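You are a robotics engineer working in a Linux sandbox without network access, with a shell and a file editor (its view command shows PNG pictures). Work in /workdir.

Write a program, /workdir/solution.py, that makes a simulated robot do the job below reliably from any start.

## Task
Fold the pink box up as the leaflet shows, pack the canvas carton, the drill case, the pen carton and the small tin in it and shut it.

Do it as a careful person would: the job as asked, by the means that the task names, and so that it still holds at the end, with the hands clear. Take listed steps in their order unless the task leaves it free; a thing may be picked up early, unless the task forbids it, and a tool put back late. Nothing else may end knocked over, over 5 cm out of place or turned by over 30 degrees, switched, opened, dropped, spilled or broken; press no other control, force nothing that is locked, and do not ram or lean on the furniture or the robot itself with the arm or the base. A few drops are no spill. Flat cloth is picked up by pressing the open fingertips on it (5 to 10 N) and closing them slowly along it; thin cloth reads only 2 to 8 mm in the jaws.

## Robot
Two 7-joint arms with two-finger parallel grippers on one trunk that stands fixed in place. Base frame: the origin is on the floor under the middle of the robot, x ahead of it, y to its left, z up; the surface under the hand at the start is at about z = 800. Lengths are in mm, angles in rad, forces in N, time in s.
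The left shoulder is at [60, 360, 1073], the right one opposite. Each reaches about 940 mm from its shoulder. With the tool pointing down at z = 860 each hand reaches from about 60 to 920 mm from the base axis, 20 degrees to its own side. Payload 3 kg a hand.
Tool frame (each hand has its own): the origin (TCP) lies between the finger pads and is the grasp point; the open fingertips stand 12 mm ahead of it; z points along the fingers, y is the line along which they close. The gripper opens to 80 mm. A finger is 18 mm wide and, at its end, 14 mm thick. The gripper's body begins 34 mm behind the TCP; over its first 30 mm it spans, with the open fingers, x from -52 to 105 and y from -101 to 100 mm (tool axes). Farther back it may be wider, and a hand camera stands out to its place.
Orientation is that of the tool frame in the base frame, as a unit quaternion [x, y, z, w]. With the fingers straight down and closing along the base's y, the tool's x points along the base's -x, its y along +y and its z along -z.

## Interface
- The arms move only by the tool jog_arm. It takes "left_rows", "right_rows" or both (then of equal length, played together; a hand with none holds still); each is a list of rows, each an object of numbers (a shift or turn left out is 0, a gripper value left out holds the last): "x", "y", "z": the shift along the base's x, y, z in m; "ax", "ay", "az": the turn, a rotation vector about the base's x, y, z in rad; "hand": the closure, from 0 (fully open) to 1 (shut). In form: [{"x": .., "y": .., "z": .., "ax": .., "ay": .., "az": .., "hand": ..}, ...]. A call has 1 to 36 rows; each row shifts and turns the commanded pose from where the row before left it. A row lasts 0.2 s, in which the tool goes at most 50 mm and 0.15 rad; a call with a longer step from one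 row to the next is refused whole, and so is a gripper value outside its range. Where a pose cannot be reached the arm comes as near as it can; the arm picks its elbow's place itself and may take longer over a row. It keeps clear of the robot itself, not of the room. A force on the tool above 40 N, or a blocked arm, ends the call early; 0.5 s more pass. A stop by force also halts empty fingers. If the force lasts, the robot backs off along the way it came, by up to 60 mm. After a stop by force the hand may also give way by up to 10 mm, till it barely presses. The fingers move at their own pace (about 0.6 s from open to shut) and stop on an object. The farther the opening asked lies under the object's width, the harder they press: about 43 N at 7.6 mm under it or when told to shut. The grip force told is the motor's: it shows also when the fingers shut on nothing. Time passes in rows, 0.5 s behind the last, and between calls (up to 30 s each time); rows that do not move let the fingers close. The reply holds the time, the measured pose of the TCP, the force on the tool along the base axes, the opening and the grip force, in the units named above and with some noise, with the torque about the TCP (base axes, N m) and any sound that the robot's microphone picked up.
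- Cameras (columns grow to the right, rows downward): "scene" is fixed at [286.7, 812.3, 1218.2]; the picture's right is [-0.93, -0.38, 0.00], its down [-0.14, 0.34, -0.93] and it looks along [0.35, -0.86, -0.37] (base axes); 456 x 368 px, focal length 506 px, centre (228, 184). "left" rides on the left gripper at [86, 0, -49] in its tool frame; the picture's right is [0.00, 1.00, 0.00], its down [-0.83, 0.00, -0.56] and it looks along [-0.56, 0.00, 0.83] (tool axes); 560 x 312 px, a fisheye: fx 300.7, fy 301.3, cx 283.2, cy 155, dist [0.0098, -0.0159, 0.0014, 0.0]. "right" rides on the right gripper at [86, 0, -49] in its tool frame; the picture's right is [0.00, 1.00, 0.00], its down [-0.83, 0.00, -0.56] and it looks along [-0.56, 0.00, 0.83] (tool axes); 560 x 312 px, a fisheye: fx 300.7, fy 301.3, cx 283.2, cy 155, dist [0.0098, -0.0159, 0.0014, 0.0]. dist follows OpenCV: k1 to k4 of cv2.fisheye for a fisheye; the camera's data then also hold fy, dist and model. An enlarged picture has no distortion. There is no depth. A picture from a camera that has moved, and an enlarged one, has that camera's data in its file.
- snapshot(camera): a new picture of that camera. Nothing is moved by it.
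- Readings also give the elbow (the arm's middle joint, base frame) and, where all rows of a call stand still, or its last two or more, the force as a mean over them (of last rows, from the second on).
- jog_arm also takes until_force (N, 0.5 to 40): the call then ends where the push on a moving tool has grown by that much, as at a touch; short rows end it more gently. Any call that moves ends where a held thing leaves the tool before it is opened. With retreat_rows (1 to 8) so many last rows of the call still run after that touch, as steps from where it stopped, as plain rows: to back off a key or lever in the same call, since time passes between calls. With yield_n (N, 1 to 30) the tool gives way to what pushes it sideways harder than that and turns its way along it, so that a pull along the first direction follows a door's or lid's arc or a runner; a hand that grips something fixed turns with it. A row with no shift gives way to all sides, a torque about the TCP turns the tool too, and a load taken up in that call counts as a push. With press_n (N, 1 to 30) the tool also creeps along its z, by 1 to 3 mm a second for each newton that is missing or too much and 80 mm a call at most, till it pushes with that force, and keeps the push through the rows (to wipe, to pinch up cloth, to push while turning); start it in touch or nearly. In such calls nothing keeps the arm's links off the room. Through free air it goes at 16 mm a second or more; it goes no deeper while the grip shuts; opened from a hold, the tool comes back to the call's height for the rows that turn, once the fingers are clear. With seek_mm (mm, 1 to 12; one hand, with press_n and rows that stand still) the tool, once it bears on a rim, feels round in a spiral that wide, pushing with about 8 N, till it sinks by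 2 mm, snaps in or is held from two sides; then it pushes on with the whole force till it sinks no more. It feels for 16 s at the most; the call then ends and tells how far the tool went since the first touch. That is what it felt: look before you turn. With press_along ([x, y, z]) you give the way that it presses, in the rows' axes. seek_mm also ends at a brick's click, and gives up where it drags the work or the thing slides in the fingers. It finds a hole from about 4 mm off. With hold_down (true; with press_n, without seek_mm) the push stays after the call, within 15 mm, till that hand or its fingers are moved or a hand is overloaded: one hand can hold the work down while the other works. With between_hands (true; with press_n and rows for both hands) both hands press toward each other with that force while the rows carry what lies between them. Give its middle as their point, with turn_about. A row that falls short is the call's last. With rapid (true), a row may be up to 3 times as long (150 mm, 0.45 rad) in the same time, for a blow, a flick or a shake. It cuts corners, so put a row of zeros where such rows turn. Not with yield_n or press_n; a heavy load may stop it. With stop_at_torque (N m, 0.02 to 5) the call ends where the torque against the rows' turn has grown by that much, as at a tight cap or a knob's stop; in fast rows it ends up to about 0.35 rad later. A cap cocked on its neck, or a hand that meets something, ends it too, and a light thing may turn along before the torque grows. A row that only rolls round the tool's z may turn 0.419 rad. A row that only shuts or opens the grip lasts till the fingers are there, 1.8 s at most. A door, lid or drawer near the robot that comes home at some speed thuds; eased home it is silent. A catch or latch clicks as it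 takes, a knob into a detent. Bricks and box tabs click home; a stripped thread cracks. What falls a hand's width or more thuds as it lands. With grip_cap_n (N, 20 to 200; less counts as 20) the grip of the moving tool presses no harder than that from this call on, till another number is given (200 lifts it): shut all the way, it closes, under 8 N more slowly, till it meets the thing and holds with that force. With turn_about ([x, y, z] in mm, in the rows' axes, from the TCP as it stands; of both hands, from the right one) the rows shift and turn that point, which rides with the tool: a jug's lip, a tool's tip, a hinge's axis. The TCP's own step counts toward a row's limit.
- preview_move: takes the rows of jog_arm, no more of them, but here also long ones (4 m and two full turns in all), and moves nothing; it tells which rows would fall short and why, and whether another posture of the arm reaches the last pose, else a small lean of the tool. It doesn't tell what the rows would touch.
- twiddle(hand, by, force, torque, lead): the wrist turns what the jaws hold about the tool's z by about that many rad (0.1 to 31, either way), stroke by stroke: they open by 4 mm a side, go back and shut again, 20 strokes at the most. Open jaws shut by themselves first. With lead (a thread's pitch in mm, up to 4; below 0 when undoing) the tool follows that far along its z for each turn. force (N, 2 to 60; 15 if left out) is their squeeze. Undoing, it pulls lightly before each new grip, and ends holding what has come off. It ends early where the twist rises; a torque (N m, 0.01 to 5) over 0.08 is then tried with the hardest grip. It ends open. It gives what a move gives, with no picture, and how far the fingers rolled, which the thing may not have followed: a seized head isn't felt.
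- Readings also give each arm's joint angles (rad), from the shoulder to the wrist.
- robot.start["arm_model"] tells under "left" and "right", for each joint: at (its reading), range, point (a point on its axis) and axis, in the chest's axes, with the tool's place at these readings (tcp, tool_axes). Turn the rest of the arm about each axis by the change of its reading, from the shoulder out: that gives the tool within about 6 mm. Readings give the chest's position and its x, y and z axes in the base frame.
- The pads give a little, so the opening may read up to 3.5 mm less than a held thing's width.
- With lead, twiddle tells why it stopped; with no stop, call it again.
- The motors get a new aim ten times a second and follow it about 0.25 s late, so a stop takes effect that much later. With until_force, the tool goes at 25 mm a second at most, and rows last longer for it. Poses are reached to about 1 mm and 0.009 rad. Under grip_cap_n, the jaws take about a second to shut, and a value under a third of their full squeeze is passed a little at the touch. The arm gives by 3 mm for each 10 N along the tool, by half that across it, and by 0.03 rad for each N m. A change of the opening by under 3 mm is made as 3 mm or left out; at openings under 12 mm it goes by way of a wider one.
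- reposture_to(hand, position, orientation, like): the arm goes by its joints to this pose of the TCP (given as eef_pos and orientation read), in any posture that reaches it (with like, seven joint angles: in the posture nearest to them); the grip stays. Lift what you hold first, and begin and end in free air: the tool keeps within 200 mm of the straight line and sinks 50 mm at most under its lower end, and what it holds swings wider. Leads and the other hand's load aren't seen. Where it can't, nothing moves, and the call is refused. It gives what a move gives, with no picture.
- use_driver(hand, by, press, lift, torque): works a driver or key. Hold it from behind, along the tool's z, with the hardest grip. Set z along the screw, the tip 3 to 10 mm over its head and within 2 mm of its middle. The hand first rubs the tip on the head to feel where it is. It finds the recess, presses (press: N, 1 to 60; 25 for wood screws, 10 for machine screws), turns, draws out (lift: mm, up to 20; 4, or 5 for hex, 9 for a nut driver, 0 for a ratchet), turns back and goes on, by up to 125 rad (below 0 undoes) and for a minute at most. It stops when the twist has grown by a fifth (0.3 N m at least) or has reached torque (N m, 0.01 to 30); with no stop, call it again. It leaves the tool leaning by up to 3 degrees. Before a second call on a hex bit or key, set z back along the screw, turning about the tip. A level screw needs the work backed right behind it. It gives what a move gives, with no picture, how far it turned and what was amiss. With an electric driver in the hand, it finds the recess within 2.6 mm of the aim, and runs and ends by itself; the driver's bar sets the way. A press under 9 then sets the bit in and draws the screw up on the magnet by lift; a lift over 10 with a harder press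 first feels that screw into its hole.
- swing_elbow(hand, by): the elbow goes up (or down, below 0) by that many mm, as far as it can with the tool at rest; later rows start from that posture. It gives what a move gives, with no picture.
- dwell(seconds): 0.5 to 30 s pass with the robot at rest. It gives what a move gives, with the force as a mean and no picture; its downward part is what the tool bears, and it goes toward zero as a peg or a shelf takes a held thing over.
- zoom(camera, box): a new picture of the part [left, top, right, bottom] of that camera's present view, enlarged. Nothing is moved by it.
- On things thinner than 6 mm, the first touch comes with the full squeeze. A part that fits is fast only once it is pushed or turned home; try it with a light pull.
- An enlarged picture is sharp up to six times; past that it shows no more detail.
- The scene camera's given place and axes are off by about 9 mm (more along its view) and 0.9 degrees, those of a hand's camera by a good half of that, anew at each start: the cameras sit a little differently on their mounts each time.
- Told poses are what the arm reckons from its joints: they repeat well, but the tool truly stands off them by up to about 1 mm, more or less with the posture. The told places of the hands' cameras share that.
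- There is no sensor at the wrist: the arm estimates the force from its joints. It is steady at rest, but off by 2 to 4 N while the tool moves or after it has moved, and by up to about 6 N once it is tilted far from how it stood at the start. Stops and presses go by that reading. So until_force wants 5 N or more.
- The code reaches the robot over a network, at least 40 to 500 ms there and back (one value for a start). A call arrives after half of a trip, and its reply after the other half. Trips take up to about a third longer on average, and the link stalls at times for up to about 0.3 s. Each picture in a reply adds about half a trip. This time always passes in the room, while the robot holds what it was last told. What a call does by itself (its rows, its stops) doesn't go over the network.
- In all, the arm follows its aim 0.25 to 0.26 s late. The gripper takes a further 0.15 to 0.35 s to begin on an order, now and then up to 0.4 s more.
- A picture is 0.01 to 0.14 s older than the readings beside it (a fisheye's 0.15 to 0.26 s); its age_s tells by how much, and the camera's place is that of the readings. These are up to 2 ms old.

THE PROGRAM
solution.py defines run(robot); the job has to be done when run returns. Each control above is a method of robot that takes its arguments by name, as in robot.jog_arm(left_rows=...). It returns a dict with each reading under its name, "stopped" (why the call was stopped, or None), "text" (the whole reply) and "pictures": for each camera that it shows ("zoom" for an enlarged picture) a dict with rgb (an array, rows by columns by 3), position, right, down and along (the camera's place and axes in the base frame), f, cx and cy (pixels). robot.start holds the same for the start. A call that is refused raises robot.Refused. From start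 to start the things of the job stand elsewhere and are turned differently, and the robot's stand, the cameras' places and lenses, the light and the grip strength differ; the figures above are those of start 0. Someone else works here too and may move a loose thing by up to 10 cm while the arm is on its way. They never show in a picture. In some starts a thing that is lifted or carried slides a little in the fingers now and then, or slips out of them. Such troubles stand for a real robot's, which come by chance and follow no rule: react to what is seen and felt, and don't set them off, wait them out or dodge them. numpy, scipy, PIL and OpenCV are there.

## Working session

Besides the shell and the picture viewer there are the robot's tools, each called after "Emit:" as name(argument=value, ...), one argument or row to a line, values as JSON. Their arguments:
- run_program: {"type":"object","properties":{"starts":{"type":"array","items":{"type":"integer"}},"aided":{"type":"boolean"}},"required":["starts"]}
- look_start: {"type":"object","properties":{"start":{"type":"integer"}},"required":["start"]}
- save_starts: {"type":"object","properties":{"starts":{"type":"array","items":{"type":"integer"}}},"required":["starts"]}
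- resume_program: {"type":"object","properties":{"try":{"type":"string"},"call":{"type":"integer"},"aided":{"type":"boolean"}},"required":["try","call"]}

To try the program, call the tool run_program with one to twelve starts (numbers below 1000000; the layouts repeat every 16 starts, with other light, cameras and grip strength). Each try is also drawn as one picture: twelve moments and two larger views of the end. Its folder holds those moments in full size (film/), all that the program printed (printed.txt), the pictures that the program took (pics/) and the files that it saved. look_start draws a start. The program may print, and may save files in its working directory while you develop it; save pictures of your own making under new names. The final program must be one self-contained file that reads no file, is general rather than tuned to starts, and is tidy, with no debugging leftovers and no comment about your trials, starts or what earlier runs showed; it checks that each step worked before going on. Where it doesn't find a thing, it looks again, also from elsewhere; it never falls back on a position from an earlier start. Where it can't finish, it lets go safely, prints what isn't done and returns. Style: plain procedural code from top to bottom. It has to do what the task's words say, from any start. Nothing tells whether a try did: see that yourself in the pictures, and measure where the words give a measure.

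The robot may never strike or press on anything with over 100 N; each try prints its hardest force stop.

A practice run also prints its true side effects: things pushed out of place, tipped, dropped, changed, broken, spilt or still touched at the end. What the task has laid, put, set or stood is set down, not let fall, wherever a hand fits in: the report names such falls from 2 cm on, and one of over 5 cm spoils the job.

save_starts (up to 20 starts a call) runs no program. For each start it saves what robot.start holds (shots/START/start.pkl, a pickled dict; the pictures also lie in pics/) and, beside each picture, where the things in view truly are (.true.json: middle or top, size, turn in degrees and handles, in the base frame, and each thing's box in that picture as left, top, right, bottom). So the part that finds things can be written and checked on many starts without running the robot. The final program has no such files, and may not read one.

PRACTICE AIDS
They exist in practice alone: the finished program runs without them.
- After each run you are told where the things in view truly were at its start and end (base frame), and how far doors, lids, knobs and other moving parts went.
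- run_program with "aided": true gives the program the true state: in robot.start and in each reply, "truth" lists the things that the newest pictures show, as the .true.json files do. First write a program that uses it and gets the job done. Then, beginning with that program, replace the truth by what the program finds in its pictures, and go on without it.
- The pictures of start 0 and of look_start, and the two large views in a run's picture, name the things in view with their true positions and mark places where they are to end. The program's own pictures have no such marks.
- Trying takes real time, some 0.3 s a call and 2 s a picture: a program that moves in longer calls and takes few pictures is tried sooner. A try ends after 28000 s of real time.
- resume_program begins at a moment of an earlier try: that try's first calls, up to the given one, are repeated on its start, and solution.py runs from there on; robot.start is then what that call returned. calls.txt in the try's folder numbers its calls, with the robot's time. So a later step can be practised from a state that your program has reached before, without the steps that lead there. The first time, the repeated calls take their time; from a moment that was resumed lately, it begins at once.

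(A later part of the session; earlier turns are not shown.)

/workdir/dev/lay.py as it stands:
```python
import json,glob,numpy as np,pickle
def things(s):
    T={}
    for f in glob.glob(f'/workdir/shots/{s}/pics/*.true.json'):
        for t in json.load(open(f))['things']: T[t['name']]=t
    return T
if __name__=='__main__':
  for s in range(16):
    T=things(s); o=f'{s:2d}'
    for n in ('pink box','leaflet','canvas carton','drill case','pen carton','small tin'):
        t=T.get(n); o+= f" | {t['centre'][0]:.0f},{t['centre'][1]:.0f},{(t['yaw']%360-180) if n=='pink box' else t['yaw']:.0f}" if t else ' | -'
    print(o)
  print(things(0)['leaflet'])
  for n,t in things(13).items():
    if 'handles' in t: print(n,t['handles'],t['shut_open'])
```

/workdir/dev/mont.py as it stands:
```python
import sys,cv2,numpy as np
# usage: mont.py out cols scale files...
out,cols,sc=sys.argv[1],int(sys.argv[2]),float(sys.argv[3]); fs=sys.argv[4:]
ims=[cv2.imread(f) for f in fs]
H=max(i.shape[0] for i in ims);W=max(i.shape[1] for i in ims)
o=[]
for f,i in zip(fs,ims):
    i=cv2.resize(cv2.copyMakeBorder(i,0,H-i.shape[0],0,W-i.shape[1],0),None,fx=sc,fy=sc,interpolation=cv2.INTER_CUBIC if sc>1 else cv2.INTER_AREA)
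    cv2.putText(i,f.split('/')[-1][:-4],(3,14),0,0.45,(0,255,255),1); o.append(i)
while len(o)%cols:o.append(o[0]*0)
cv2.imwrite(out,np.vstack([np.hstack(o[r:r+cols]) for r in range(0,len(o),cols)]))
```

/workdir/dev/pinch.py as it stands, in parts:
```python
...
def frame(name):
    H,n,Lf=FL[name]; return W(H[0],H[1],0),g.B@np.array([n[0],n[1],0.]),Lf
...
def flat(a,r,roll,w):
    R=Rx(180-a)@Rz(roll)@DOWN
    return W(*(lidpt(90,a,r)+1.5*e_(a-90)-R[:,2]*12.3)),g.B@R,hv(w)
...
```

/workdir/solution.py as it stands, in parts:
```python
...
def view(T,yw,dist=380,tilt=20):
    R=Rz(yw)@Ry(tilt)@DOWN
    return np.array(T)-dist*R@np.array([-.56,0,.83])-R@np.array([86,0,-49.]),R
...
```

View /workdir/v/a.png

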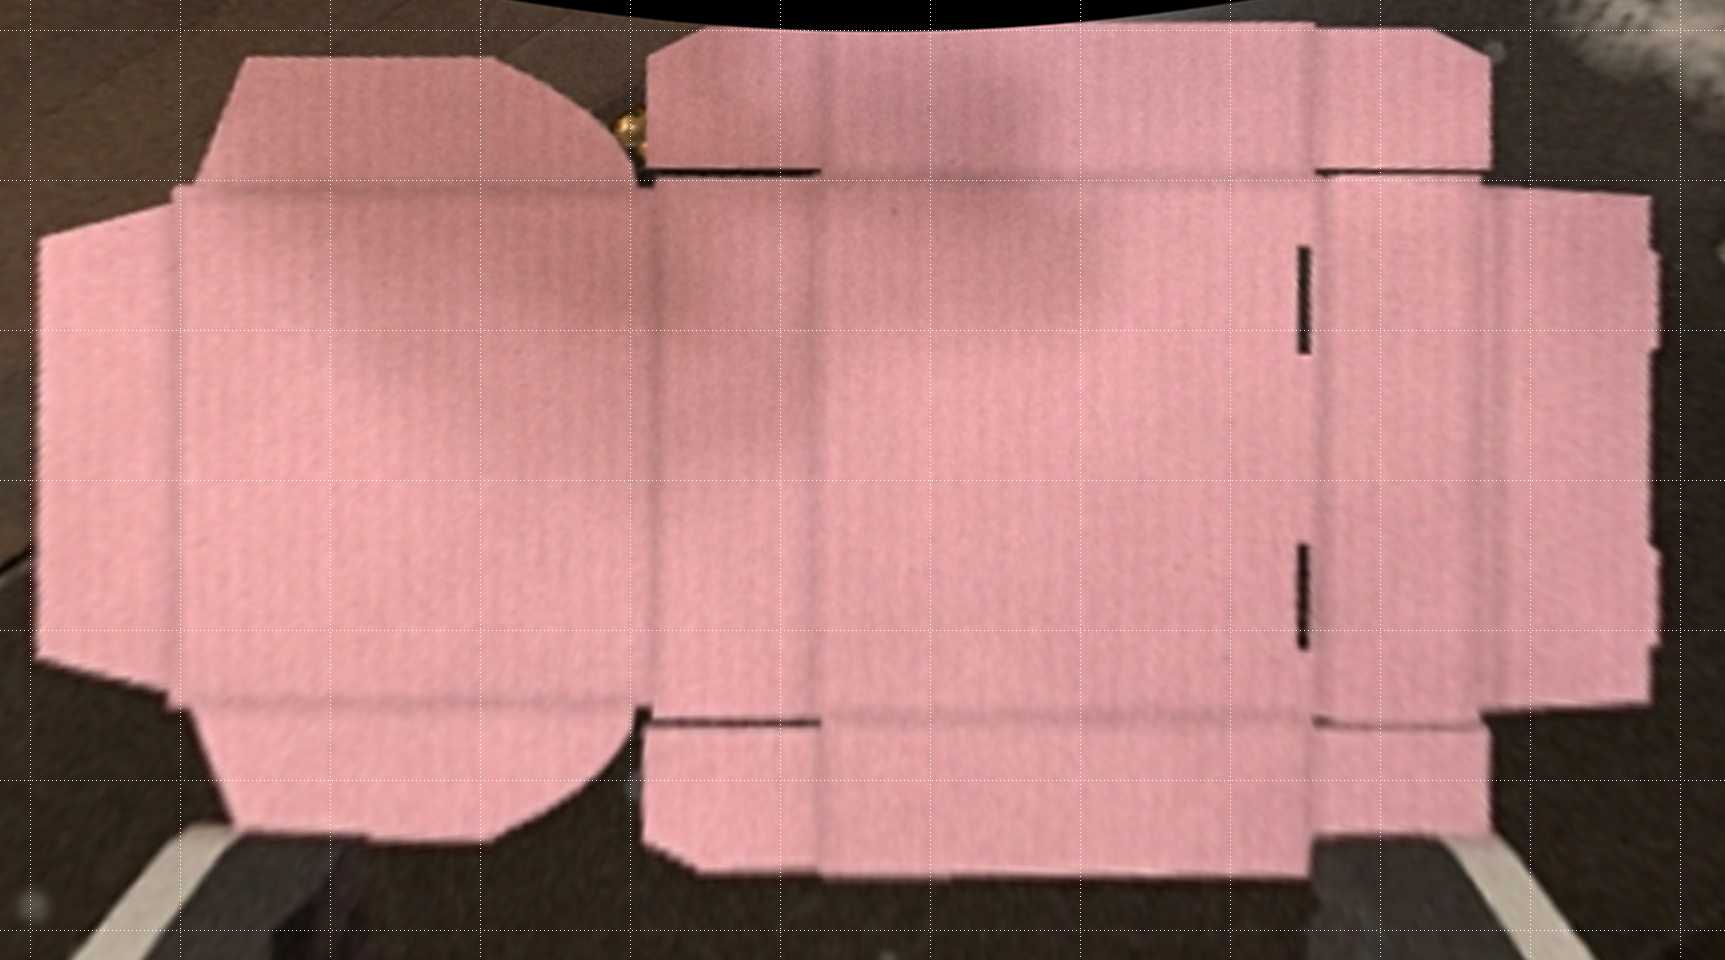

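```bash
cd /workdir; cat > src/a_head.py <<'E'
"""Fold the pink mailer box, pack the four things in it and shut it.

Lengths are in mm and angles in degrees.  The box frame has its origin on the table under the
middle of the box's floor, +Y toward the front wall, +X toward the left side wall and +Z up.
"""
from types import SimpleNamespace

import cv2
import numpy as np
from scipy.spatial.transform import Rotation

UP = np.array([0., 0., 1.])
DOWN = np.diag([-1., 1., -1.])
HANDS = ('left', 'right')
SIDE = {'left': 1, 'right': -1}
SHOULDER = {'left': np.array([60., 360.]), 'right': np.array([60., -360.])}

S = SimpleNamespace()


def rot(axis, deg):
    return Rotation.from_rotvec(np.radians(deg) * np.asarray(axis, float)).as_matrix()


def rx(deg):
    return rot((1, 0, 0), deg)


def ry(deg):
    return rot((0, 1, 0), deg)


def rz(deg):
    return rot((0, 0, 1), deg)


def cos(deg):
    return np.cos(np.radians(deg))


def sin(deg):
    return np.sin(np.radians(deg))


def heading(v):
    return np.degrees(np.arctan2(v[1], v[0]))


def wrap(deg, period=360):
    return (deg + period / 2) % period - period / 2


def unit(v):
    v = np.asarray(v, float)
    return v / np.linalg.norm(v)

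E
cat > src/b_model.py <<'E'

# ---------------------------------------------------------------- the shapes of the things

def mirrored(half):
    return half + [(-x, y) for x, y in reversed(half)]


def box_panels():
    """name: (parent, a point of the crease, the way outward from it, outline), all as they lie flat."""
    panels = {
        'floor': (None, None, None, mirrored([(91.5, -86.5), (91.5, 86.5)])),
        'front wall': ('floor', (0, 86.5), (0, 1), mirrored([(91.5, 86.5), (91.5, 139.7)])),
        'wall top': ('front wall', (0, 139.7), (0, 1), mirrored([(88.5, 139.7), (88.5, 146.3)])),
        'inner wall': ('wall top', (0, 146.3), (0, 1), mirrored(
            [(88.5, 146.3), (85.5, 198), (67, 198), (65, 201), (33, 201), (31, 198)])),
        'back wall': ('floor', (0, -86.5), (0, -1), mirrored([(91.5, -139.8), (91.5, -86.5)])),
        'lid': ('back wall', (0, -139.8), (0, -1), mirrored([(88, -303), (88, -139.8)])),
        'flap': ('lid', (0, -303), (0, -1), mirrored([(70.5, -347), (82.5, -303)])),
    }
    wing = [(86.7, -145.5), (94, -146), (105, -154), (118, -171), (130.7, -194), (130.7, -279), (86.7, -296)]
    ear = [(94, 83.3), (143.2, 83.3), (143.2, 123), (133.2, 143), (94, 143)]
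    for side, s in SIDE.items():
        wall = [(91.5, -83.3), (144.7, -83.3), (144.7, 83.3), (91.5, 83.3)]
        panels[side + ' wall'] = ('floor', (s * 91.5, 0), (s, 0), [(s * x, y) for x, y in wall])
        panels[side + ' wing'] = ('lid', (s * 86.7, 0), (s, 0), [(s * x, y) for x, y in wing])
        for end, e in (('front', 1), ('back', -1)):
            panels[f'{side} {end} ear'] = (side + ' wall', (0, e * 83.3), (0, e), [(s * x, e * y) for x, y in ear])
    return panels


def outline_points(corners, spacing):
    """Points along a closed outline, and at each the direction that leads out of it."""
    corners = np.array(corners, float)
    ahead = np.roll(corners, -1, 0)
    sense = np.sign(np.sum(corners[:, 0] * ahead[:, 1] - corners[:, 1] * ahead[:, 0]))
    points, outward, is_corner = [], [], []
    for a, b in zip(corners, ahead):
        n = int(np.ceil(np.linalg.norm(b - a) / spacing))
        along = unit(b - a)
        for i in range(n):
            points.append(np.r_[a + (b - a) * i / n, 0])
            outward.append([sense * along[1], -sense * along[0], 0])
            is_corner.append(i == 0)
    return np.array(points), np.array(outward), np.array(is_corner)


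PANELS = box_panels()
OUTLINES = {name: outline_points(panel[3], 6) for name, panel in PANELS.items()}


def box_faces(state):
    """The panels as they stand: (outline, axes, origin, half thickness) in the box frame."""
    frames = {}
    for name, (parent, crease, outward, _) in PANELS.items():
        if parent is None:
            frames[name] = np.eye(3), 1.5 * UP
            continue
        axes, origin = frames[parent]
        fold = rot((outward[1], -outward[0], 0), state[name])
        crease = np.r_[crease, 0]
        frames[name] = axes @ fold, origin + axes @ (crease - fold @ crease)
    return [(OUTLINES[name], axes, origin, 1.5) for name, (axes, origin) in frames.items()]


def rectangle(a, b):
    return outline_points(mirrored([(a / 2, -b / 2), (a / 2, b / 2)]), 4)


def carton_faces(length, width, height):
    faces = [(rectangle(length, width), np.eye(3), height * UP, 0)]
    for s in (1, -1):
        faces.append((rectangle(length, height), rx(90), np.array([0, s * width / 2, height / 2]), 0))
        faces.append((rectangle(height, width), ry(90), np.array([s * length / 2, 0, height / 2]), 0))
    return faces


def disc(radius):
    return outline_points([(radius * cos(a), radius * sin(a)) for a in range(0, 360, 30)], 3)

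E
cat > src/c_vision.py <<'E'

# ---------------------------------------------------------------- cameras

def camera_pose(pic, mount=None):
    """The camera's place and axes, put right by what is known of its mount."""
    mount = S.mount[pic['hand']] if mount is None else mount
    axes = np.c_[pic['right'], pic['down'], pic['along']]
    return pic['position'] + axes @ mount[:3], axes @ Rotation.from_rotvec(np.radians(mount[3:])).as_matrix()


def project(pic, points, mount=None):
    place, axes = camera_pose(pic, mount)
    x, y, z = ((np.atleast_2d(points) - place) @ axes).T
    r = np.maximum(np.hypot(x, y), 1e-9)
    t = np.minimum(np.arctan2(r, z), 1.6)
    k = pic['dist']
    scale = t * (1 + k[0] * t ** 2 + k[1] * t ** 4 + k[2] * t ** 6 + k[3] * t ** 8) / r
    return np.c_[pic['cx'] + pic['f'] * x * scale, pic['cy'] + pic['fy'] * y * scale]


def sample(image, pixels):
    pixels = pixels.astype(np.float32)
    return cv2.remap(image, pixels[..., 0], pixels[..., 1], cv2.INTER_LINEAR, borderValue=0)


def fill(image, polygon, value=1):
    cv2.fillPoly(image, [np.round(np.clip(polygon, -4000, 4000) * 8).astype(np.int32)], value, shift=3)


def clear_of_hands(pic):
    """1 where neither hand hides the view."""
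    hidden = np.zeros(pic['rgb'].shape[:2], np.uint8)
    for hand in HANDS:
        tcp, axes = measured(hand)
        gap = S.reply[hand + '_gripper_width'] / 2
        parts = [[(x, s * (gap + y), z) for x in (-11, 11) for z, thick in ((13, 14), (-16, 20), (-45, 30))
                  for y in (0, thick)] for s in (1, -1)]
        if hand != pic['hand']:
            parts.append([(x, y, z) for x in (-35, 35) for y in (-104, 104) for z in (-32, -130)])
            parts.append([(x, y, z) for x in (-55, 110) for y in (-45, 45) for z in (-32, -220)])
        for part in parts:
            points = tcp + np.array(part) @ axes.T
            if np.min((points - pic['position']) @ pic['along']) > 5:
                fill(hidden, cv2.convexHull(project(pic, points).astype(np.float32))[:, 0])
    return 1 - cv2.dilate(hidden, np.ones((9, 9), np.uint8)).astype(np.float32)


def top_view(pic, image, centre, half, height, pitch):
    """The image as it falls on a level plane; rows run along x and columns along y."""
    xs = centre[0] + np.arange(-half[0], half[0] + 1e-6, pitch)
    ys = centre[1] + np.arange(-half[1], half[1] + 1e-6, pitch)
    x, y = np.meshgrid(xs, ys, indexing='ij')
    pixels = project(pic, np.c_[x.ravel(), y.ravel(), np.full(x.size, height)])
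    return sample(image, pixels.reshape(x.shape + (2,))), xs, ys


# ---------------------------------------------------------------- colours

def channels(pic):
    return np.moveaxis(cv2.GaussianBlur(pic['rgb'].astype(np.float32), (0, 0), 0.7), 2, 0)


def ramp(value, low, high):
    return np.clip((value - low) / (high - low), 0, 1)


def pink(pic):
    """How strong the colour is at each pixel, and how sure it is that it is this colour."""
    r, g, b = channels(pic)
    strength = (r - g) + 0.7 * (b - g)
    return strength, ramp(strength, 14, 30) * ramp(strength / (r + 10), 0.10, 0.18) * ramp(b / (r + 1), 0.5, 0.62)


# ---------------------------------------------------------------- fitting a shape to pictures

def placed_faces(shape, state, eye):
    """The outline of each face on the side that the eye sees: points, outward directions, corner flags."""
    turn, base = rz(state['yaw']), np.array([state['x'], state['y'], S.table + state.get('z', 0)])
    faces = []
    for (points, outward, is_corner), axes, origin, half in shape(state):
        axes, origin = turn @ axes, base + turn @ origin
        origin = origin + axes[:, 2] * half * np.sign((eye - origin) @ axes[:, 2])
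        faces.append((origin + points @ axes.T, outward @ axes.T, is_corner))
    return faces


def silhouette(pic, shape, state):
    mask = np.zeros(pic['rgb'].shape[:2], np.uint8)
    for points, _, _ in placed_faces(shape, state, pic['position']):
        fill(mask, project(pic, points))
    return mask


def search(pic, sure, shape, state, reach, yaws, level, pitch):
    """The place and turn, within reach, at which the shape covers its colour best; and how well (0 to 1)."""
    eye = camera_pose(pic)[0]
    height = S.table + state.get('z', 0) + level
    centre = np.array([state['x'], state['y']])
    shadows = []
    for yaw in yaws:
        faces = placed_faces(shape, dict(state, yaw=yaw), eye)
        shadows.append([(eye + (p - eye) * ((height - eye[2]) / (p[:, 2:] - eye[2])))[:, :2] - centre
                        for p, _, _ in faces])
    n = int(max(np.abs(p).max() for polygons in shadows for p in polygons) / pitch) + 5
    m = np.ceil(np.array(reach) / pitch).astype(int)
    votes, _, _ = top_view(pic, (2 * sure - 1) * pic['clear'], centre, (n + m) * pitch, height, pitch)
    best = (-np.inf, state)
    for yaw, polygons in zip(yaws, shadows):
        mask = np.zeros((2 * n + 1, 2 * n + 1), np.uint8)
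        for polygon in polygons:
            fill(mask, polygon[:, ::-1] / pitch + n)
        rim = cv2.dilate(mask, np.ones((9, 9), np.uint8)) - mask
        template = mask.astype(np.float32) - rim * min(1, mask.sum() / rim.sum())
        scores = cv2.matchTemplate(votes, template.astype(np.float32), cv2.TM_CCORR) / np.abs(template).sum()
        i, j = np.unravel_index(np.argmax(scores), scores.shape)
        if scores[i, j] > best[0]:
            best = scores[i, j], dict(state, x=centre[0] + (i - m[0]) * pitch, y=centre[1] + (j - m[1]) * pitch, yaw=yaw)
    return best[1], best[0]


def find_edges(pic, strength, shape, state, reach):
    """For the points on the shape's silhouette: which they are, their normals and where the colour ends."""
    faces = placed_faces(shape, state, pic['position'])
    points, outward, is_corner = (np.concatenate(part) for part in zip(*faces))
    pixels = project(pic, points)
    along = np.concatenate([np.roll(p, -1, 0) - p for p, _, _ in faces])
    tangent = project(pic, points + 0.2 * along) - pixels
    normal = tangent[:, ::-1] * [1, -1] / np.maximum(np.linalg.norm(tangent, axis=1), 1e-6)[:, None]
    normal *= np.sign(np.sum(normal * (project(pic, points + outward) - pixels), 1))[:, None]
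    steps = np.arange(-reach - 2, reach + 2.01, 0.5)
    lines = pixels[:, None] + steps[None, :, None] * normal[:, None]
    inside = sample(silhouette(pic, shape, state).astype(np.float32), lines)
    usable = (~is_corner & (sample(pic['clear'], lines).min(1) > 0.9)
              & (inside[:, steps >= 2].max(1) < 0.5) & (inside[:, np.abs(steps + 2.5) < 0.6].min(1) > 0.5))
    profile = sample(strength, lines)
    drop = (profile[:, :-4] - profile[:, 4:])
    peak = np.argmax(drop[:, 2:-2], 1) + 2
    window = np.clip(peak[:, None] + np.arange(-3, 4), 0, drop.shape[1] - 1)
    weight = np.maximum(np.take_along_axis(drop, window, 1), 0) ** 2 + 1e-9
    offset = np.sum(weight * steps[window + 2], 1) / weight.sum(1)
    found = usable & (drop.max(1) > 8)
    return np.flatnonzero(found), normal[found], pixels[found] + offset[found, None] * normal[found], usable.sum()


def fit(views, shape, state, spread, reaches=(8, 4, 3, 3)):
    """Move the shape till its silhouette lies on the colour's edges in all views (picture, strength).

    spread names what may change and by about how much: entries of the state, or the six numbers
    of a camera's mount as (hand, index).  Returns the state and the share of the outline that fits.
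    """
    state = dict(state, swell=state.get('swell', 0.))
    spread = dict(spread, swell=0.5)
    names = list(spread)
    sigma = np.array([spread[name] for name in names])

    def unpack(values):
        trial, mounts = dict(state), {hand: S.mount[hand].copy() for hand in HANDS}
        for name, value in zip(names, values):
            if isinstance(name, tuple):
                mounts[name[0]][name[1]] = value
            else:
                trial[name] = value
        return trial, mounts

    def misses(values):
        trial, mounts = unpack(values)
        parts = []
        for (pic, _), (index, normal, seen, _) in zip(views, edges):
            points = np.concatenate([p for p, _, _ in placed_faces(shape, trial, pic['position'])])[index]
            parts.append(np.sum((project(pic, points, mounts[pic['hand']]) - seen) * normal, 1) + trial['swell'])
        return np.concatenate(parts)

    prior = np.array([S.mount[n[0]][n[1]] if isinstance(n, tuple) else state[n] for n in names], float)
    values = prior.copy()
    for reach in reaches:
        edges = [find_edges(pic, strength, shape, state, reach) for pic, strength in views]
        miss = misses(values)
        slope = np.stack([(misses(values + step) - miss) / 0.05 for step in 0.05 * np.eye(len(names))], 1)
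        change = np.zeros(len(names))
        for scale in np.geomspace(reach, reach / 5, 6):
            weight = 1 / (1 + ((miss + slope @ change) / scale) ** 2) ** 2
            normal_matrix = slope.T @ (slope * weight[:, None]) + np.diag(sigma ** -2.)
            change = -np.linalg.solve(normal_matrix, slope.T @ (weight * miss) + (values - prior) / sigma ** 2)
        values += change
        state, S.mount = unpack(values)
    return state, np.sum(np.abs(miss + slope @ change) < 1.2) / max(20, sum(e[3] for e in edges))

E
cat > dev/off.py <<'E'
"""offline helpers: load the program's parts into this namespace"""
import sys,pickle,glob,time; sys.path.insert(0,'/workdir/dev')
for f in ('a_head','b_model','c_vision'): exec(open(f'/workdir/src/{f}.py').read())
from lay import things
np.set_printoptions(precision=2,suppress=True,linewidth=200)
S.table=800.; S.mount={h:np.zeros(6) for h in HANDS}
POSE={}
def measured(h): return POSE[h]
def prep(v):
    tag,h,pic,pose=v; pic=dict(pic,hand=h); POSE[h]=pose; POSE['left' if h=='right' else 'right']=(np.array([-500,0,3000.]),DOWN)
    S.reply={'left_gripper_width':80,'right_gripper_width':80}; pic['clear']=clear_of_hands(pic); return pic
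FLAT={n:0. for n in PANELS if n!='floor'}
def load(s): return [prep(v) for v in pickle.load(open(glob.glob(f'/workdir/runs/04[23]_start{s}/views.pkl')[0],'rb')) if v[0]!='touch']
def draw(pic,shape,state,k=2):
    im=cv2.resize(pic['rgb'],None,fx=k,fy=k,interpolation=cv2.INTER_CUBIC)
    im=(im*(0.6+0.4*cv2.resize(pic['clear'],None,fx=k,fy=k))[...,None]+40*(1-cv2.resize(pic['clear'],None,fx=k,fy=k))[...,None]*np.array([0,0,1])).astype(np.uint8)
    for p,_,_ in placed_faces(shape,state,pic['position']):
        cv2.polylines(im,[np.round(((project(pic,p)+.5)*k-.5)*8).astype(np.int32)],True,(0,255,0),1,cv2.LINE_AA,3)
    return im
def mont(ims,cols,f='/workdir/v/a.png'):
    ims=list(ims)
    while len(ims)%cols: ims.append(ims[0]*0)
    cv2.imwrite(f,np.vstack([np.hstack(ims[i:i+cols]) for i in range(0,len(ims),cols)])[...,::-1])
E
cat > v/t1.py <<'E'
import sys; sys.path.insert(0,'dev')
from off import *
for s in (4,2,8,11):
    S.mount={h:np.zeros(6) for h in HANDS}
    P=load(s); T=things(s)['pink box']; t=time.time()
    st=dict(FLAT,x=680.,y=-330.,yaw=0.)
    st,sc=search(P[1],pink(P[1])[1],box_faces,st,(250,250),np.arange(-180,180,5),3,5); t1=time.time()-t
    print(s,'truth',T['centre'],T['yaw']%360-180,'search',st['x'],st['y'],st['yaw'],round(sc,2),t1)
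    for i in (1,3,4,5,6):
        q,g=fit([(P[i],pink(P[i])[0])],box_faces,st,dict(x=30,y=30,yaw=10),(12,8,4,3)); print('  view',i,np.array([q['x'],q['y'],q['yaw'],q['swell'],g]))
    t=time.time()
    sp=dict(x=30,y=30,yaw=10); sp.update({('right',i):(6 if i<3 else .7) for i in range(6)})
    for use in ((1,3,4,5,6),(1,4,5),(3,4,5)):
        S.mount['right']=np.zeros(6)
        q,g=fit([(P[i],pink(P[i])[0]) for i in use],box_faces,q,sp,(16,10,6,4,3,3)); print('  all',use,np.array([q['x'],q['y'],q['yaw'],q['swell'],g]),S.mount['right'],time.time()-t)
    if s==8: mont([draw(P[i],box_faces,q,1.5) if 0 else draw(P[i],box_faces,q,2)[:,100:1000] for i in (1,4,5,6)],2)
E
python v/t1.py
```

```text
4 truth [702.0, -402.0, 801.0] 7.0 search 710.0 -405.0 5 0.88 0.16853833198547363
  view 1 [ 708.61 -404.08    7.      0.78    0.89]
  view 3 [ 707.06 -402.89    6.9    -0.82    0.8 ]
  view 4 [ 705.55 -397.09    6.82   -0.53    0.94]
  view 5 [ 703.54 -409.55    7.4    -0.82    0.75]
  view 6 [ 707.09 -402.23    6.82   -0.6     0.65]
  all (1, 3, 4, 5, 6) [ 703.07 -402.77    6.87    0.67    0.99] [ 1.93  2.2  -8.07  0.76 -0.1   0.07] 0.2648634910583496
  all (1, 4, 5) [ 703.12 -402.78    6.86    0.75    1.  ] [ 2.07  2.68 -8.69  0.82 -0.12  0.11] 0.42315673828125
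  all (3, 4, 5) [ 703.   -402.64    6.95    0.81    1.  ] [ 0.84  3.11 -8.72  0.85  0.04  0.06] 0.5815010070800781
2 truth [642.0, -243.0, 801.0] -20.0 search 635.0 -245.0 -20 0.95 0.16294050216674805
  view 1 [ 634.78 -247.63  -20.19    0.8     0.97]
  view 3 [ 636.09 -244.34  -20.19    1.52    0.83]
  view 4 [ 644.24 -249.07  -20.19    1.15    0.86]
  view 5 [ 636.52 -238.41  -20.3     1.43    0.97]
  view 6 [ 635.39 -244.5   -20.22    1.44    0.8 ]
  all (1, 3, 4, 5, 6) [ 642.25 -242.8   -20.44    0.62    0.99] [ 2.39  1.52  6.43 -0.43  0.21  0.24] 0.26243114471435547
  all (1, 4, 5) [ 642.26 -242.81  -20.43    0.63    1.  ] [ 2.29  1.44  6.28 -0.44  0.23  0.27] 0.41280508041381836
  all (3, 4, 5) [ 642.52 -242.76  -20.56    0.72    1.  ] [ 2.09  1.59  5.73 -0.42  0.24  0.4 ] 0.5702285766601562
8 truth [688.0, -333.0, 801.0] -33.0 search 680.0 -340.0 -35 0.92 0.17272353172302246
  view 1 [ 677.17 -336.06  -33.18   -0.38    0.96]
  view 3 [ 678.37 -331.53  -33.16   -0.09    0.97]
  view 4 [ 686.38 -342.14  -33.32   -0.34    0.95]
  view 5 [ 681.27 -327.2   -33.14   -0.46    0.87]
  view 6 [ 677.74 -331.04  -33.33   -1.37    0.81]
  all (1, 3, 4, 5, 6) [ 686.79 -333.58  -33.19    0.35    0.99] [-1.01  8.02  0.73 -0.01  0.43  0.08] 0.25655245780944824
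  all (1, 4, 5) [ 686.53 -333.19  -32.92    0.59    0.99] [-1.9   6.65 -0.14 -0.18  0.57 -0.16] 0.41022467613220215
  all (3, 4, 5) [ 687.07 -333.32  -33.31    0.73    0.99] [-1.32  6.76 -0.76 -0.17  0.47  0.22] 0.563650369644165
11 truth [735.0, -335.0, 801.0] -9.0 search 715.0 -325.0 -10 0.8 0.16416645050048828
  view 1 [ 715.84 -324.36   -8.42   -2.47    0.78]
  view 3 [ 724.08 -328.57   -8.38   -2.95    0.8 ]
  view 4 [ 724.27 -344.31   -7.96   -2.88    0.8 ]
  view 5 [ 733.85 -319.     -8.15   -2.13    0.72]
  view 6 [ 725.72 -331.44   -8.38   -3.52    0.59]
  all (1, 3, 4, 5, 6) [ 732.77 -334.93   -8.84    0.4     0.96] [ -4.1    3.5  -10.78  -0.78  -0.13   0.6 ] 0.25002431869506836
  all (1, 4, 5) [ 732.68 -334.65   -8.68    0.55    0.96] [ -4.73   3.61 -11.42  -0.78  -0.05   0.5 ] 0.4051780700683594
  all (3, 4, 5) [ 732.41 -334.64   -8.43    0.57    0.97] [ -5.52   4.97 -11.29  -0.59   0.07   0.25] 0.5664668083190918
```

View /workdir/v/a.png

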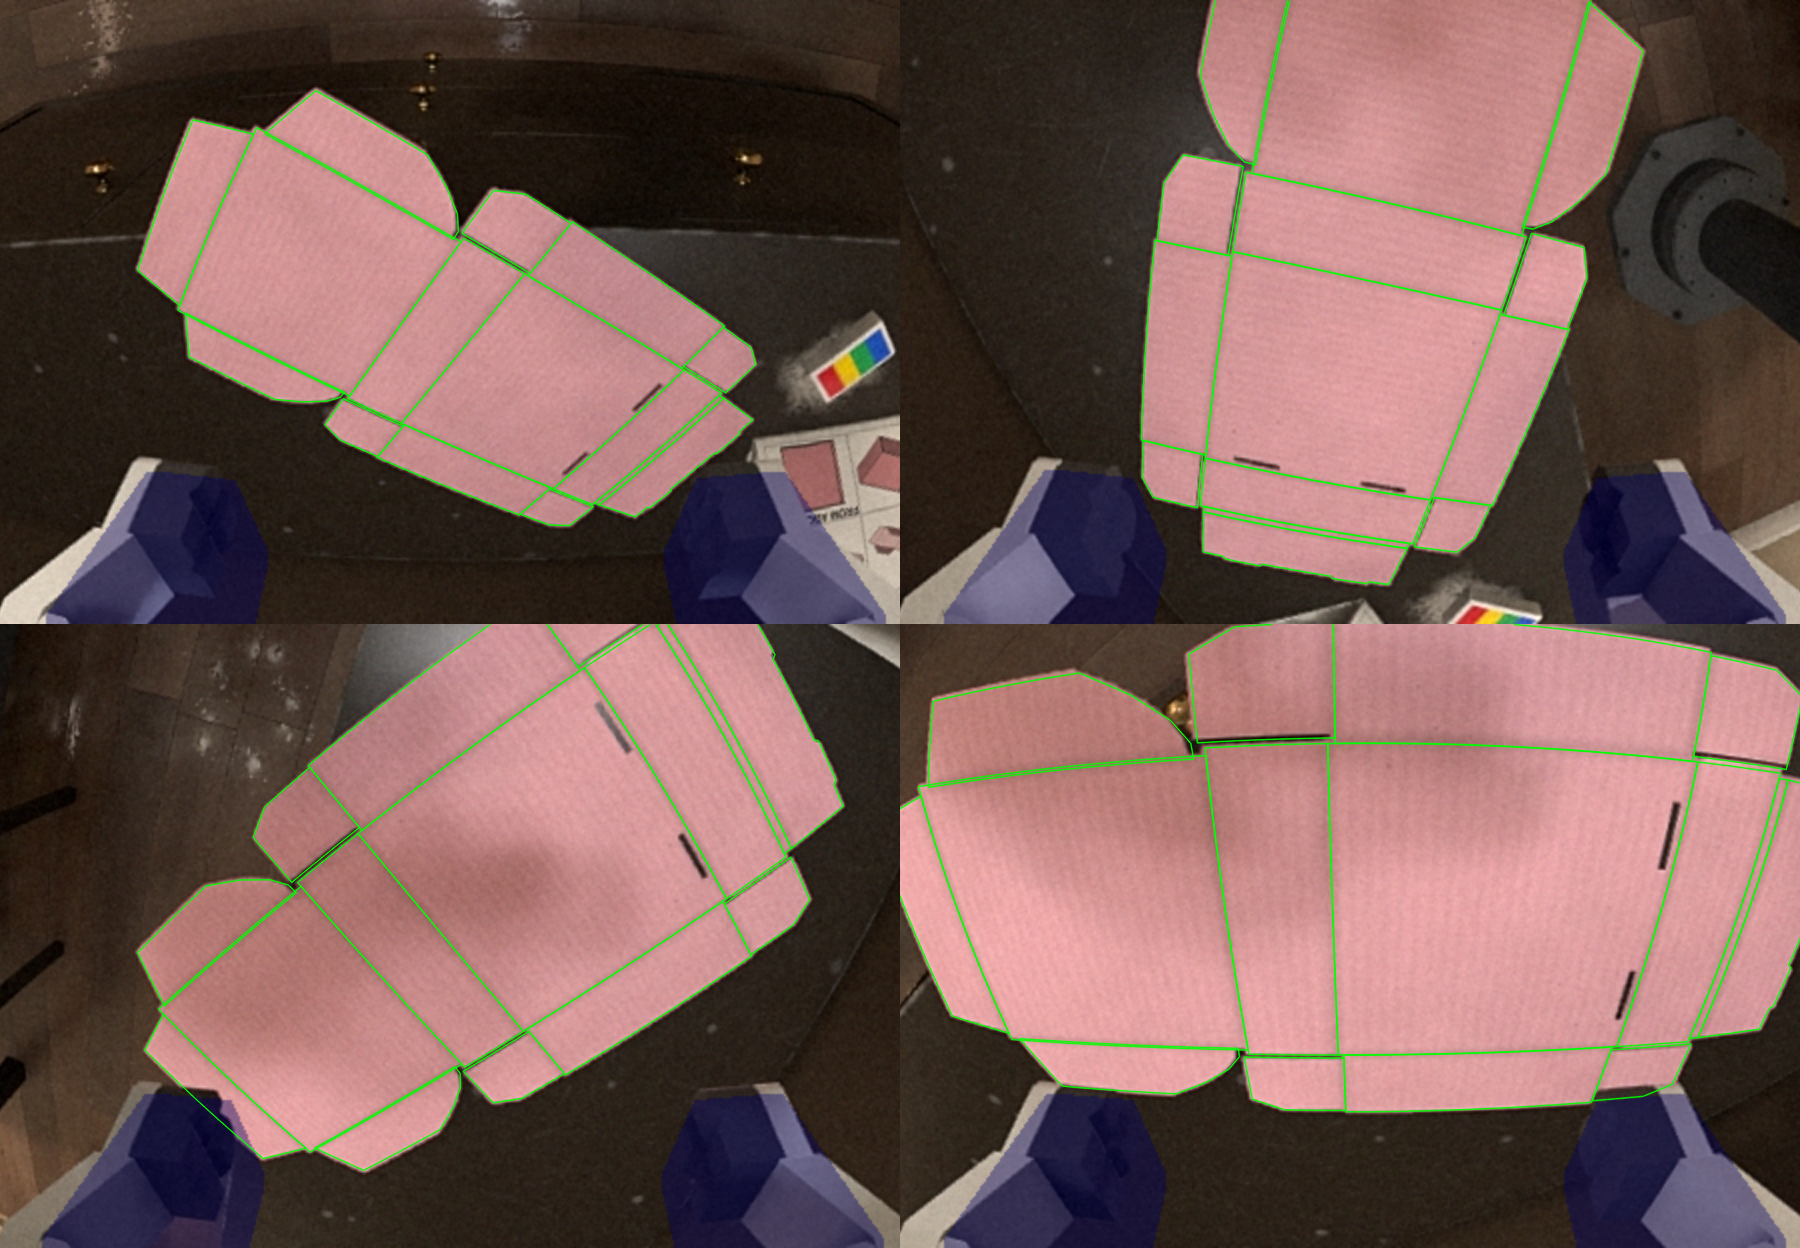

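```bash
cd /workdir; python - <<'E'
import re
s=open('src/c_vision.py').read()
s=s.replace("""        parts = [[(x, s * (gap + y), z) for x in (-11, 11) for z, thick in ((13, 14), (-16, 20), (-45, 30))
                  for y in (0, thick)] for s in (1, -1)]""","""        parts = [[(x, s * (gap + y), z) for x in (-12, 14) for z, thick in ((17, 17), (-16, 24), (-45, 40))
                  for y in (-2, thick)] for s in (1, -1)]""")
open('src/c_vision.py','w').write(s)
E
cat > v/t2.py <<'E'
import sys; sys.path.insert(0,'dev')
from off import *
from scipy.optimize import least_squares
import collections
acc=collections.defaultdict(list)
names=[(n,i) for n in PANELS for i in np.cumsum(OUTLINES[n][2])-1]
for s in (4,2,8,11):
    S.mount={h:np.zeros(6) for h in HANDS}
    P=load(s); T=things(s)['pink box']
    st=dict(FLAT,x=T['centre'][0],y=T['centre'][1],yaw=T['yaw']%360-180)
    sp=dict(x=30,y=30,yaw=10); sp.update({('right',i):(8 if i<3 else .7) for i in range(6)})
    use=(1,3,4,5,6); V=[(P[i],pink(P[i])[0]) for i in use]
    q,g=fit(V,box_faces,st,sp,(16,10,6,4,3,3))
    E=[find_edges(p,k,box_faces,q,3) for p,k in V]
    print(s,T['centre'],T['yaw']%360-180,P[1]['f'],P[1]['fy'],P[1]['cx'],P[1]['cy'],P[1]['dist'])
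    def res(v,mode):
        out=[]
        t=dict(q,x=v[0],y=v[1],yaw=v[2])
        for k,((p,_),(idx,n,seen,_)) in enumerate(zip(V,E)):
            p=dict(p)
            if 'f' in mode: p['f']*=1+v[10]/100; p['fy']*=1+v[10]/100
            if 'c' in mode: p['cx']+=v[11]; p['cy']+=v[12]
            if 'k' in mode: p['dist']=p['dist']+[v[13]/100,0,0,0]
            if 'z' in mode: t['z']=v[14]
            pts=np.concatenate([a for a,_,_ in placed_faces(box_faces,t,p['position'])])[idx]
            if 'p' in mode: pts=pts+v[15+3*k:18+3*k]
            out.append(np.sum((project(p,pts,v[3:9])-seen)*n,1)+v[9])
        return np.r_[np.concatenate(out),v[10:15]*.01,v[15:]*1]
    for mode in ('','f','fck','p','pf'):
        r=least_squares(res,np.r_[q['x'],q['y'],q['yaw'],S.mount['right'],q['swell'],np.zeros(20)],args=(mode,),loss='soft_l1',f_scale=.5)
        print('  %4s'%mode,round(np.median(abs(r.fun)),3),r.x[:15], r.x[15:] if 'p' in mode else '')
    i=0
    for (p,_),(idx,n,seen,_) in zip(V,E):
        for j in idx: acc[names[j]].append(-r.fun[i]); i+=1
for k,v in acc.items():
    if abs(np.median(v))>.15: print(k,PANELS[k[0]][3][k[1]],len(v),round(np.median(v),2))
E
python v/t2.py
```

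```text
4 [702.0, -402.0, 801.0] 7.0 300.7 301.3 283.2 155.0 [ 0.01 -0.02  0.    0.  ]
       0.233 [ 703.13 -402.8     6.84    2.04    2.3    -8.26    0.77   -0.11    0.09    0.75    0.      0.      0.      0.      0.  ] 
     f 0.232 [ 703.13 -402.8     6.84    2.11    2.33   -8.8     0.77   -0.12    0.09    0.72    0.14    0.      0.      0.      0.  ] 
   fck 0.214 [ 703.14 -402.83    6.84    2.79    2.31   -8.66    1.13    0.46    0.09    0.85   -0.2     3.42   -1.85    0.67    0.  ] 
     p 0.21 [ 702.57 -402.84    7.3     0.38    2.21   -8.89    0.76    0.1    -0.31    0.87    0.      0.      0.     -0.      0.  ] [ 0.88  0.92 -0.02 -0.27  0.02 -0.06  0.06 -0.04  0.04 -0.05 -0.02 -0.25 -0.23 -0.67  0.45]
    pf 0.201 [ 702.55 -402.85    7.32    0.51    2.08  -11.69    0.72    0.09   -0.33    0.9     0.57    0.      0.      0.     -0.  ] [ 1.37  0.99 -0.35 -0.14  0.02 -0.09  0.08 -0.01  0.1  -0.03 -0.04 -0.13 -0.6  -0.75  0.84]
2 [642.0, -243.0, 801.0] -20.0 300.7 301.3 283.2 155.0 [ 0.01 -0.02  0.    0.  ]
       0.2 [ 642.34 -242.92  -20.48    2.5     1.74    6.72   -0.41    0.19    0.28    0.55    0.      0.      0.      0.      0.  ] 
     f 0.199 [ 642.34 -242.92  -20.48    2.5     1.74    6.74   -0.41    0.19    0.28    0.55   -0.01    0.      0.      0.      0.  ] 
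   fck 0.194 [ 642.38 -242.95  -20.51    3.47    1.94    6.48   -0.33    0.96    0.29    0.64   -0.15    4.63   -0.28    0.36    0.  ] 
     p 0.205 [ 641.86 -242.73  -20.19    1.49    1.34    6.5    -0.46    0.34    0.02    0.61   -0.     -0.      0.     -0.      0.  ] [-0.55  0.05  0.22  0.38  0.14 -0.19  0.16  0.07 -0.11  0.16 -0.03 -0.11 -0.28 -0.25  0.05]
    pf 0.199 [ 641.85 -242.73  -20.2     1.54    1.26    5.38   -0.47    0.33    0.03    0.63    0.23    0.     -0.     -0.      0.  ] [-0.45  0.02  0.11  0.42  0.14 -0.22  0.16  0.07 -0.13  0.18 -0.04 -0.08 -0.39 -0.2   0.17]
8 [688.0, -333.0, 801.0] -33.0 300.7 301.3 283.2 155.0 [ 0.01 -0.02  0.    0.  ]
       0.241 [ 686.79 -333.51  -33.18   -0.56    7.93    0.29   -0.03    0.39    0.07    0.5     0.      0.      0.      0.      0.  ] 
     f 0.245 [ 686.8  -333.49  -33.18   -0.63    7.92    1.35   -0.02    0.4     0.07    0.54   -0.26    0.      0.      0.      0.  ] 
   fck 0.218 [ 686.74 -333.51  -33.13    0.31    7.82    0.38    0.3     1.07    0.02    0.71   -0.39    4.06   -1.73    0.64    0.  ] 
     p 0.223 [ 686.49 -333.09  -32.91   -1.29    7.25   -0.42   -0.11    0.52   -0.17    0.67   -0.     -0.     -0.      0.     -0.  ] [-0.17 -0.09 -0.14  0.24  0.19 -0.08  0.1   0.14 -0.07  0.31 -0.08  0.01 -0.75 -0.15  0.19]
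    pf 0.225 [ 686.49 -333.09  -32.91   -1.29    7.24   -0.71   -0.11    0.51   -0.17    0.67    0.06   -0.     -0.     -0.      0.  ] [-0.16 -0.09 -0.16  0.24  0.18 -0.09  0.1   0.13 -0.07  0.31 -0.08  0.02 -0.78 -0.13  0.23]
11 [735.0, -335.0, 801.0] -9.0 300.7 301.3 283.2 155.0 [ 0.01 -0.02  0.    0.  ]
       0.254 [ 732.84 -334.94   -8.86   -3.87    3.34  -11.37   -0.8    -0.15    0.62    0.6     0.      0.      0.      0.      0.  ] 
     f 0.248 [ 732.84 -334.95   -8.87   -3.83    3.31  -11.95   -0.81   -0.16    0.62    0.58    0.14    0.      0.      0.      0.  ] 
   fck 0.241 [ 732.79 -334.99   -8.83   -3.01    2.91  -12.3    -0.29    0.59    0.58    0.65    0.02    4.4    -2.92    0.5     0.  ] 
     p 0.245 [ 732.48 -334.8    -8.53   -4.99    3.86  -11.09   -0.74   -0.      0.32    0.51   -0.     -0.      0.      0.      0.  ] [ 0.05  0.54 -0.83  0.04  0.01  0.23 -0.01  0.04  0.35  0.02 -0.02 -0.05 -0.1  -0.69 -0.02]
    pf 0.231 [ 732.47 -334.81   -8.52   -4.82    3.45  -14.52   -0.79   -0.02    0.31    0.55    0.71   -0.      0.      0.     -0.  ] [ 0.61  0.51 -1.52  0.04  0.02  0.06 -0.06 -0.02  0.3  -0.    0.03 -0.06 -0.55 -0.62  0.25]
('inner wall', np.int64(10)) (-85.5, 198) 120 0.19
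('flap', np.int64(2)) (-82.5, -303) 98 -0.35
('left wing', np.int64(1)) (94, -146) 25 -0.6
('left wing', np.int64(2)) (105, -154) 60 0.24
('left wing', np.int64(3)) (118, -171) 80 0.37
('left wing', np.int64(4)) (130.7, -194) 176 0.67
('left front ear', np.int64(1)) (143.2, 83.3) 64 -0.43
('left front ear', np.int64(3)) (133.2, 143) 74 0.27
('left back ear', np.int64(1)) (143.2, -83.3) 120 -0.29
('left back ear', np.int64(2)) (143.2, -123) 60 -0.15
('right wing', np.int64(4)) (-130.7, -194) 259 0.66
('right front ear', np.int64(1)) (-143.2, 83.3) 94 -0.28
('right front ear', np.int64(3)) (-133.2, 143) 87 0.16
('right back ear', np.int64(1)) (-143.2, -83.3) 102 -0.48
('right back ear', np.int64(2)) (-143.2, -123) 58 -0.35
('lid', np.int64(2)) (-88, -139.8) 14 0.44
('lid', np.int64(3)) (-88, -303) 17 0.43
('right wing', np.int64(1)) (-94, -146) 26 -0.93
('wall top', np.int64(0)) (88.5, 139.7) 10 -0.19
('left wing', np.int64(5)) (130.7, -279) 71 0.18
('right wing', np.int64(0)) (-86.7, -145.5) 4 -1.73
```

```bash
cd /workdir; python - <<'E'
s=open('src/b_model.py').read()
s=s.replace("wing = [(86.7, -145.5), (94, -146), (105, -154), (118, -171), (130.7, -194), (130.7, -279), (86.7, -296)]","wing = [(86.7, -146.5), (94, -147), (105, -154), (118.5, -171), (131.5, -194), (131.5, -279), (86.7, -296)]")
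s=s.replace("ear = [(94, 83.3), (143.2, 83.3), (143.2, 123), (133.2, 143), (94, 143)]","ear = [(94, 83.3), (142.7, 83.3), (142.7, 123), (133, 143.3), (94, 143.3)]")
open('src/b_model.py','w').write(s)
import sys; sys.path.insert(0,'dev')
from lay import *; from lib0 import *
for s in range(16):
    T=things(s); L=T.get('leaflet')
    if not L: continue
    Rl=Rz(L['yaw']+90); c=np.array(L['centre'][:2]+[0]); o=f"{s:2d} xe~{c[0]-315:.0f} end {(c+Rl@[-96,-210,0])[1]:.0f}"
    for n in ('canvas carton','drill case','pen carton','small tin'):
        t=T[n]; a=(t['yaw']+90)%180-90 if n!='small tin' else 0
        P=np.array([[x,y,0] for x in (-32,32) for y in (-101,101)])@Rz(a).T+(t['centre'][:2]+[0])
        Q=(P-c)@Rl; m=np.min(-96.5+20-Q[:,0]); o+=f" | {n[:3]} dx {t['centre'][0]-c[0]+315:.0f} y {t['centre'][1]:.0f} a {a:.0f} clr {m:.0f}"
    print(o)
print(things(0)['leaflet'])
E
```

```text
 0 xe~528 end -71 | can dx 119 y 173 a 4 clr 78 | dri dx 59 y -2 a 80 clr 70 | pen dx 66 y 303 a -90 clr 76 | sma dx 149 y 40 a 0 clr 51
 1 xe~479 end -70 | can dx 173 y 211 a -88 clr -37 | dri dx 156 y -43 a -15 clr 25 | pen dx 56 y 45 a 72 clr 77 | sma dx 61 y 157 a 0 clr 146
 2 xe~460 end -7 | can dx 123 y 284 a 29 clr 38 | dri dx 130 y 70 a 83 clr 8 | pen dx 63 y 51 a -84 clr 78 | sma dx 107 y 177 a 0 clr 97
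 3 xe~464 end -73 | can dx 167 y 244 a -85 clr -30 | dri dx 150 y -17 a 87 clr -16 | pen dx 48 y 146 a -74 clr 85 | sma dx 130 y 124 a 0 clr 75
 4 xe~579 end -120 | can dx 141 y 170 a 87 clr -5 | dri dx 155 y 14 a -87 clr -19 | pen dx 63 y 65 a -85 clr 72 | sma dx 71 y -81 a 0 clr 136
 5 xe~479 end -67 | can dx 113 y 259 a -65 clr 18 | dri dx 122 y 8 a 6 clr 78 | pen dx 31 y -56 a -81 clr 106 | sma dx 85 y 127 a 0 clr 120
 6 xe~479 end -63 | can dx 144 y 249 a -78 clr -11 | dri dx 112 y -86 a 22 clr 59 | pen dx 32 y 146 a 86 clr 104 | sma dx 128 y 16 a 0 clr 78
 7 xe~485 end -25 | can dx 146 y 155 a 85 clr -11 | dri dx 53 y 24 a 75 clr 80 | pen dx 67 y 236 a -84 clr 68 | sma dx 166 y 6 a 0 clr 40
 8 xe~516 end -112 | can dx 115 y 258 a -28 clr 28 | dri dx 129 y -43 a -46 clr 23 | pen dx 60 y 110 a -86 clr 76 | sma dx 135 y 65 a 0 clr 66
 9 xe~529 end -70 | can dx 146 y 334 a 64 clr -12 | dri dx 78 y 35 a -55 clr 59 | pen dx 142 y 164 a -59 clr -7 | sma dx 120 y -76 a 0 clr 86
10 xe~461 end -79 | can dx 117 y 303 a 14 clr 65 | dri dx 143 y -19 a 5 clr 59 | pen dx 117 y 126 a -68 clr 16 | sma dx 47 y -63 a 0 clr 161
11 xe~473 end -93 | can dx 72 y 248 a -73 clr 61 | dri dx 128 y -94 a 56 clr 9 | pen dx 134 y 36 a -5 clr 64 | sma dx 144 y 119 a 0 clr 62
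14 xe~479 end -72 | can dx 150 y 250 a 89 clr -11 | dri dx 63 y 27 a 76 clr 68 | pen dx 178 y -50 a -88 clr -45 | sma dx 66 y 156 a 0 clr 139
15 xe~479 end -70 | can dx 155 y 257 a -83 clr -21 | dri dx 116 y -97 a -16 clr 64 | pen dx 61 y 200 a -75 clr 72 | sma dx 102 y 63 a 0 clr 104
{'name': 'leaflet', 'centre': [843.0, 136.0, 933.0], 'size': [420.0, 193.0, 265.0], 'yaw': -92.0, 'tilt': 0, 'foot_top_z': [800.0, 1065.0], 'box': [73, 196, 392, 346]}
```

```bash
cd /workdir; cat >> dev/off.py <<'E'
def calib(s):
    S.mount={h:np.zeros(6) for h in HANDS}
    P=load(s); T=things(s)['pink box']
    st=dict(FLAT,x=T['centre'][0],y=T['centre'][1],yaw=T['yaw']%360-180)
    sp=dict(x=30,y=30,yaw=10); sp.update({('right',i):(8 if i<3 else .7) for i in range(6)})
    q,g=fit([(P[i],pink(P[i])[0]) for i in (1,4,5,6)],box_faces,st,sp,(16,10,6,4,3,3))
    q,g=fit([(P[i],pink(P[i])[0]) for i in (7,8)],box_faces,q,{('left',i):(8 if i<3 else .7) for i in range(6)},(16,10,6,4,3,3))
    return P,q
E
cat > v/t3.py <<'E'
import sys; sys.path.insert(0,'dev')
from off import *
ims=[]
for s in (4,2,8,11):
    P,q=calib(s); T=things(s); print(S.mount['left'])
    for n,h in (('canvas carton',20),('pen carton',18),('drill case',20),('small tin',19)):
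        t=T[n]; k=2.5
        Y,X=np.meshgrid(np.arange(-40,40,1/k),np.arange(-80,80,1/k),indexing='ij')
        Q=np.array(t['centre'][:2]+[800+h])+np.c_[X.ravel(),Y.ravel(),0*X.ravel()]@rz(t['yaw']).T
        im=sample(P[8]['rgb'],project(P[8],Q).reshape(X.shape+(2,))); ims.append(im)
        print(n,im[100-20,200-12],im[100+18,200+70],im[120,200-70],im[120,200+25])
        im[100,::5]=255; im[::5,200]=255
mont(ims,4)
E
python v/t3.py; python dev/mont.py v/b.png 2 1.5 runs/032_start13/pics/3[0-5]*_right.png
```

```text
[ 3.76  3.15 -2.76  0.02  0.18 -0.27]
canvas carton [ 41 110  61] [ 44 114  64] [ 52 118  70] [ 42 112  63]
pen carton [118 138 170] [ 99 120 161] [ 70  98 143] [ 97 120 159]
drill case [206 168   6] [ 24  65 154] [188  26  37] [ 31 131  59]
small tin [188  61  89] [16 12  8] [40 35 33] [176  99 114]
[ 6.94  0.42 -0.69 -0.36 -0.15 -0.04]
canvas carton [ 37 100  55] [ 41 115  63] [41 97 51] [ 39 107  57]
pen carton [165 182 213] [ 94 125 172] [251 254 254] [127 148 185]
drill case [229 193  57] [ 37  79 178] [201  37  48] [ 48 149  77]
small tin [181  52  79] [36 31 29] [35 32 27] [174  53  77]
[ 0.67  0.54 -8.29  0.84  0.5  -0.23]
canvas carton [32 85 48] [29 77 43] [45 95 57] [30 81 45]
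pen carton [ 58  82 121] [ 92 108 139] [ 41  70 107] [ 63  85 119]
drill case [192 158  16] [ 32  68 150] [154  20  28] [ 26 110  51]
small tin [173  59  83] [83 80 79] [49 46 44] [172  67  87]
[-4.88 -6.07 -2.31  0.76 -0.08  0.75]
canvas carton [42 93 54] [46 95 55] [ 63 108  70] [41 92 52]
pen carton [235 247 253] [124 149 185] [232 243 250] [186 205 227]
drill case [212 181  19] [ 38  82 179] [184  29  38] [ 40 144  71]
small tin [153  50  69] [109 110 108] [47 46 42] [181  92 108]
```

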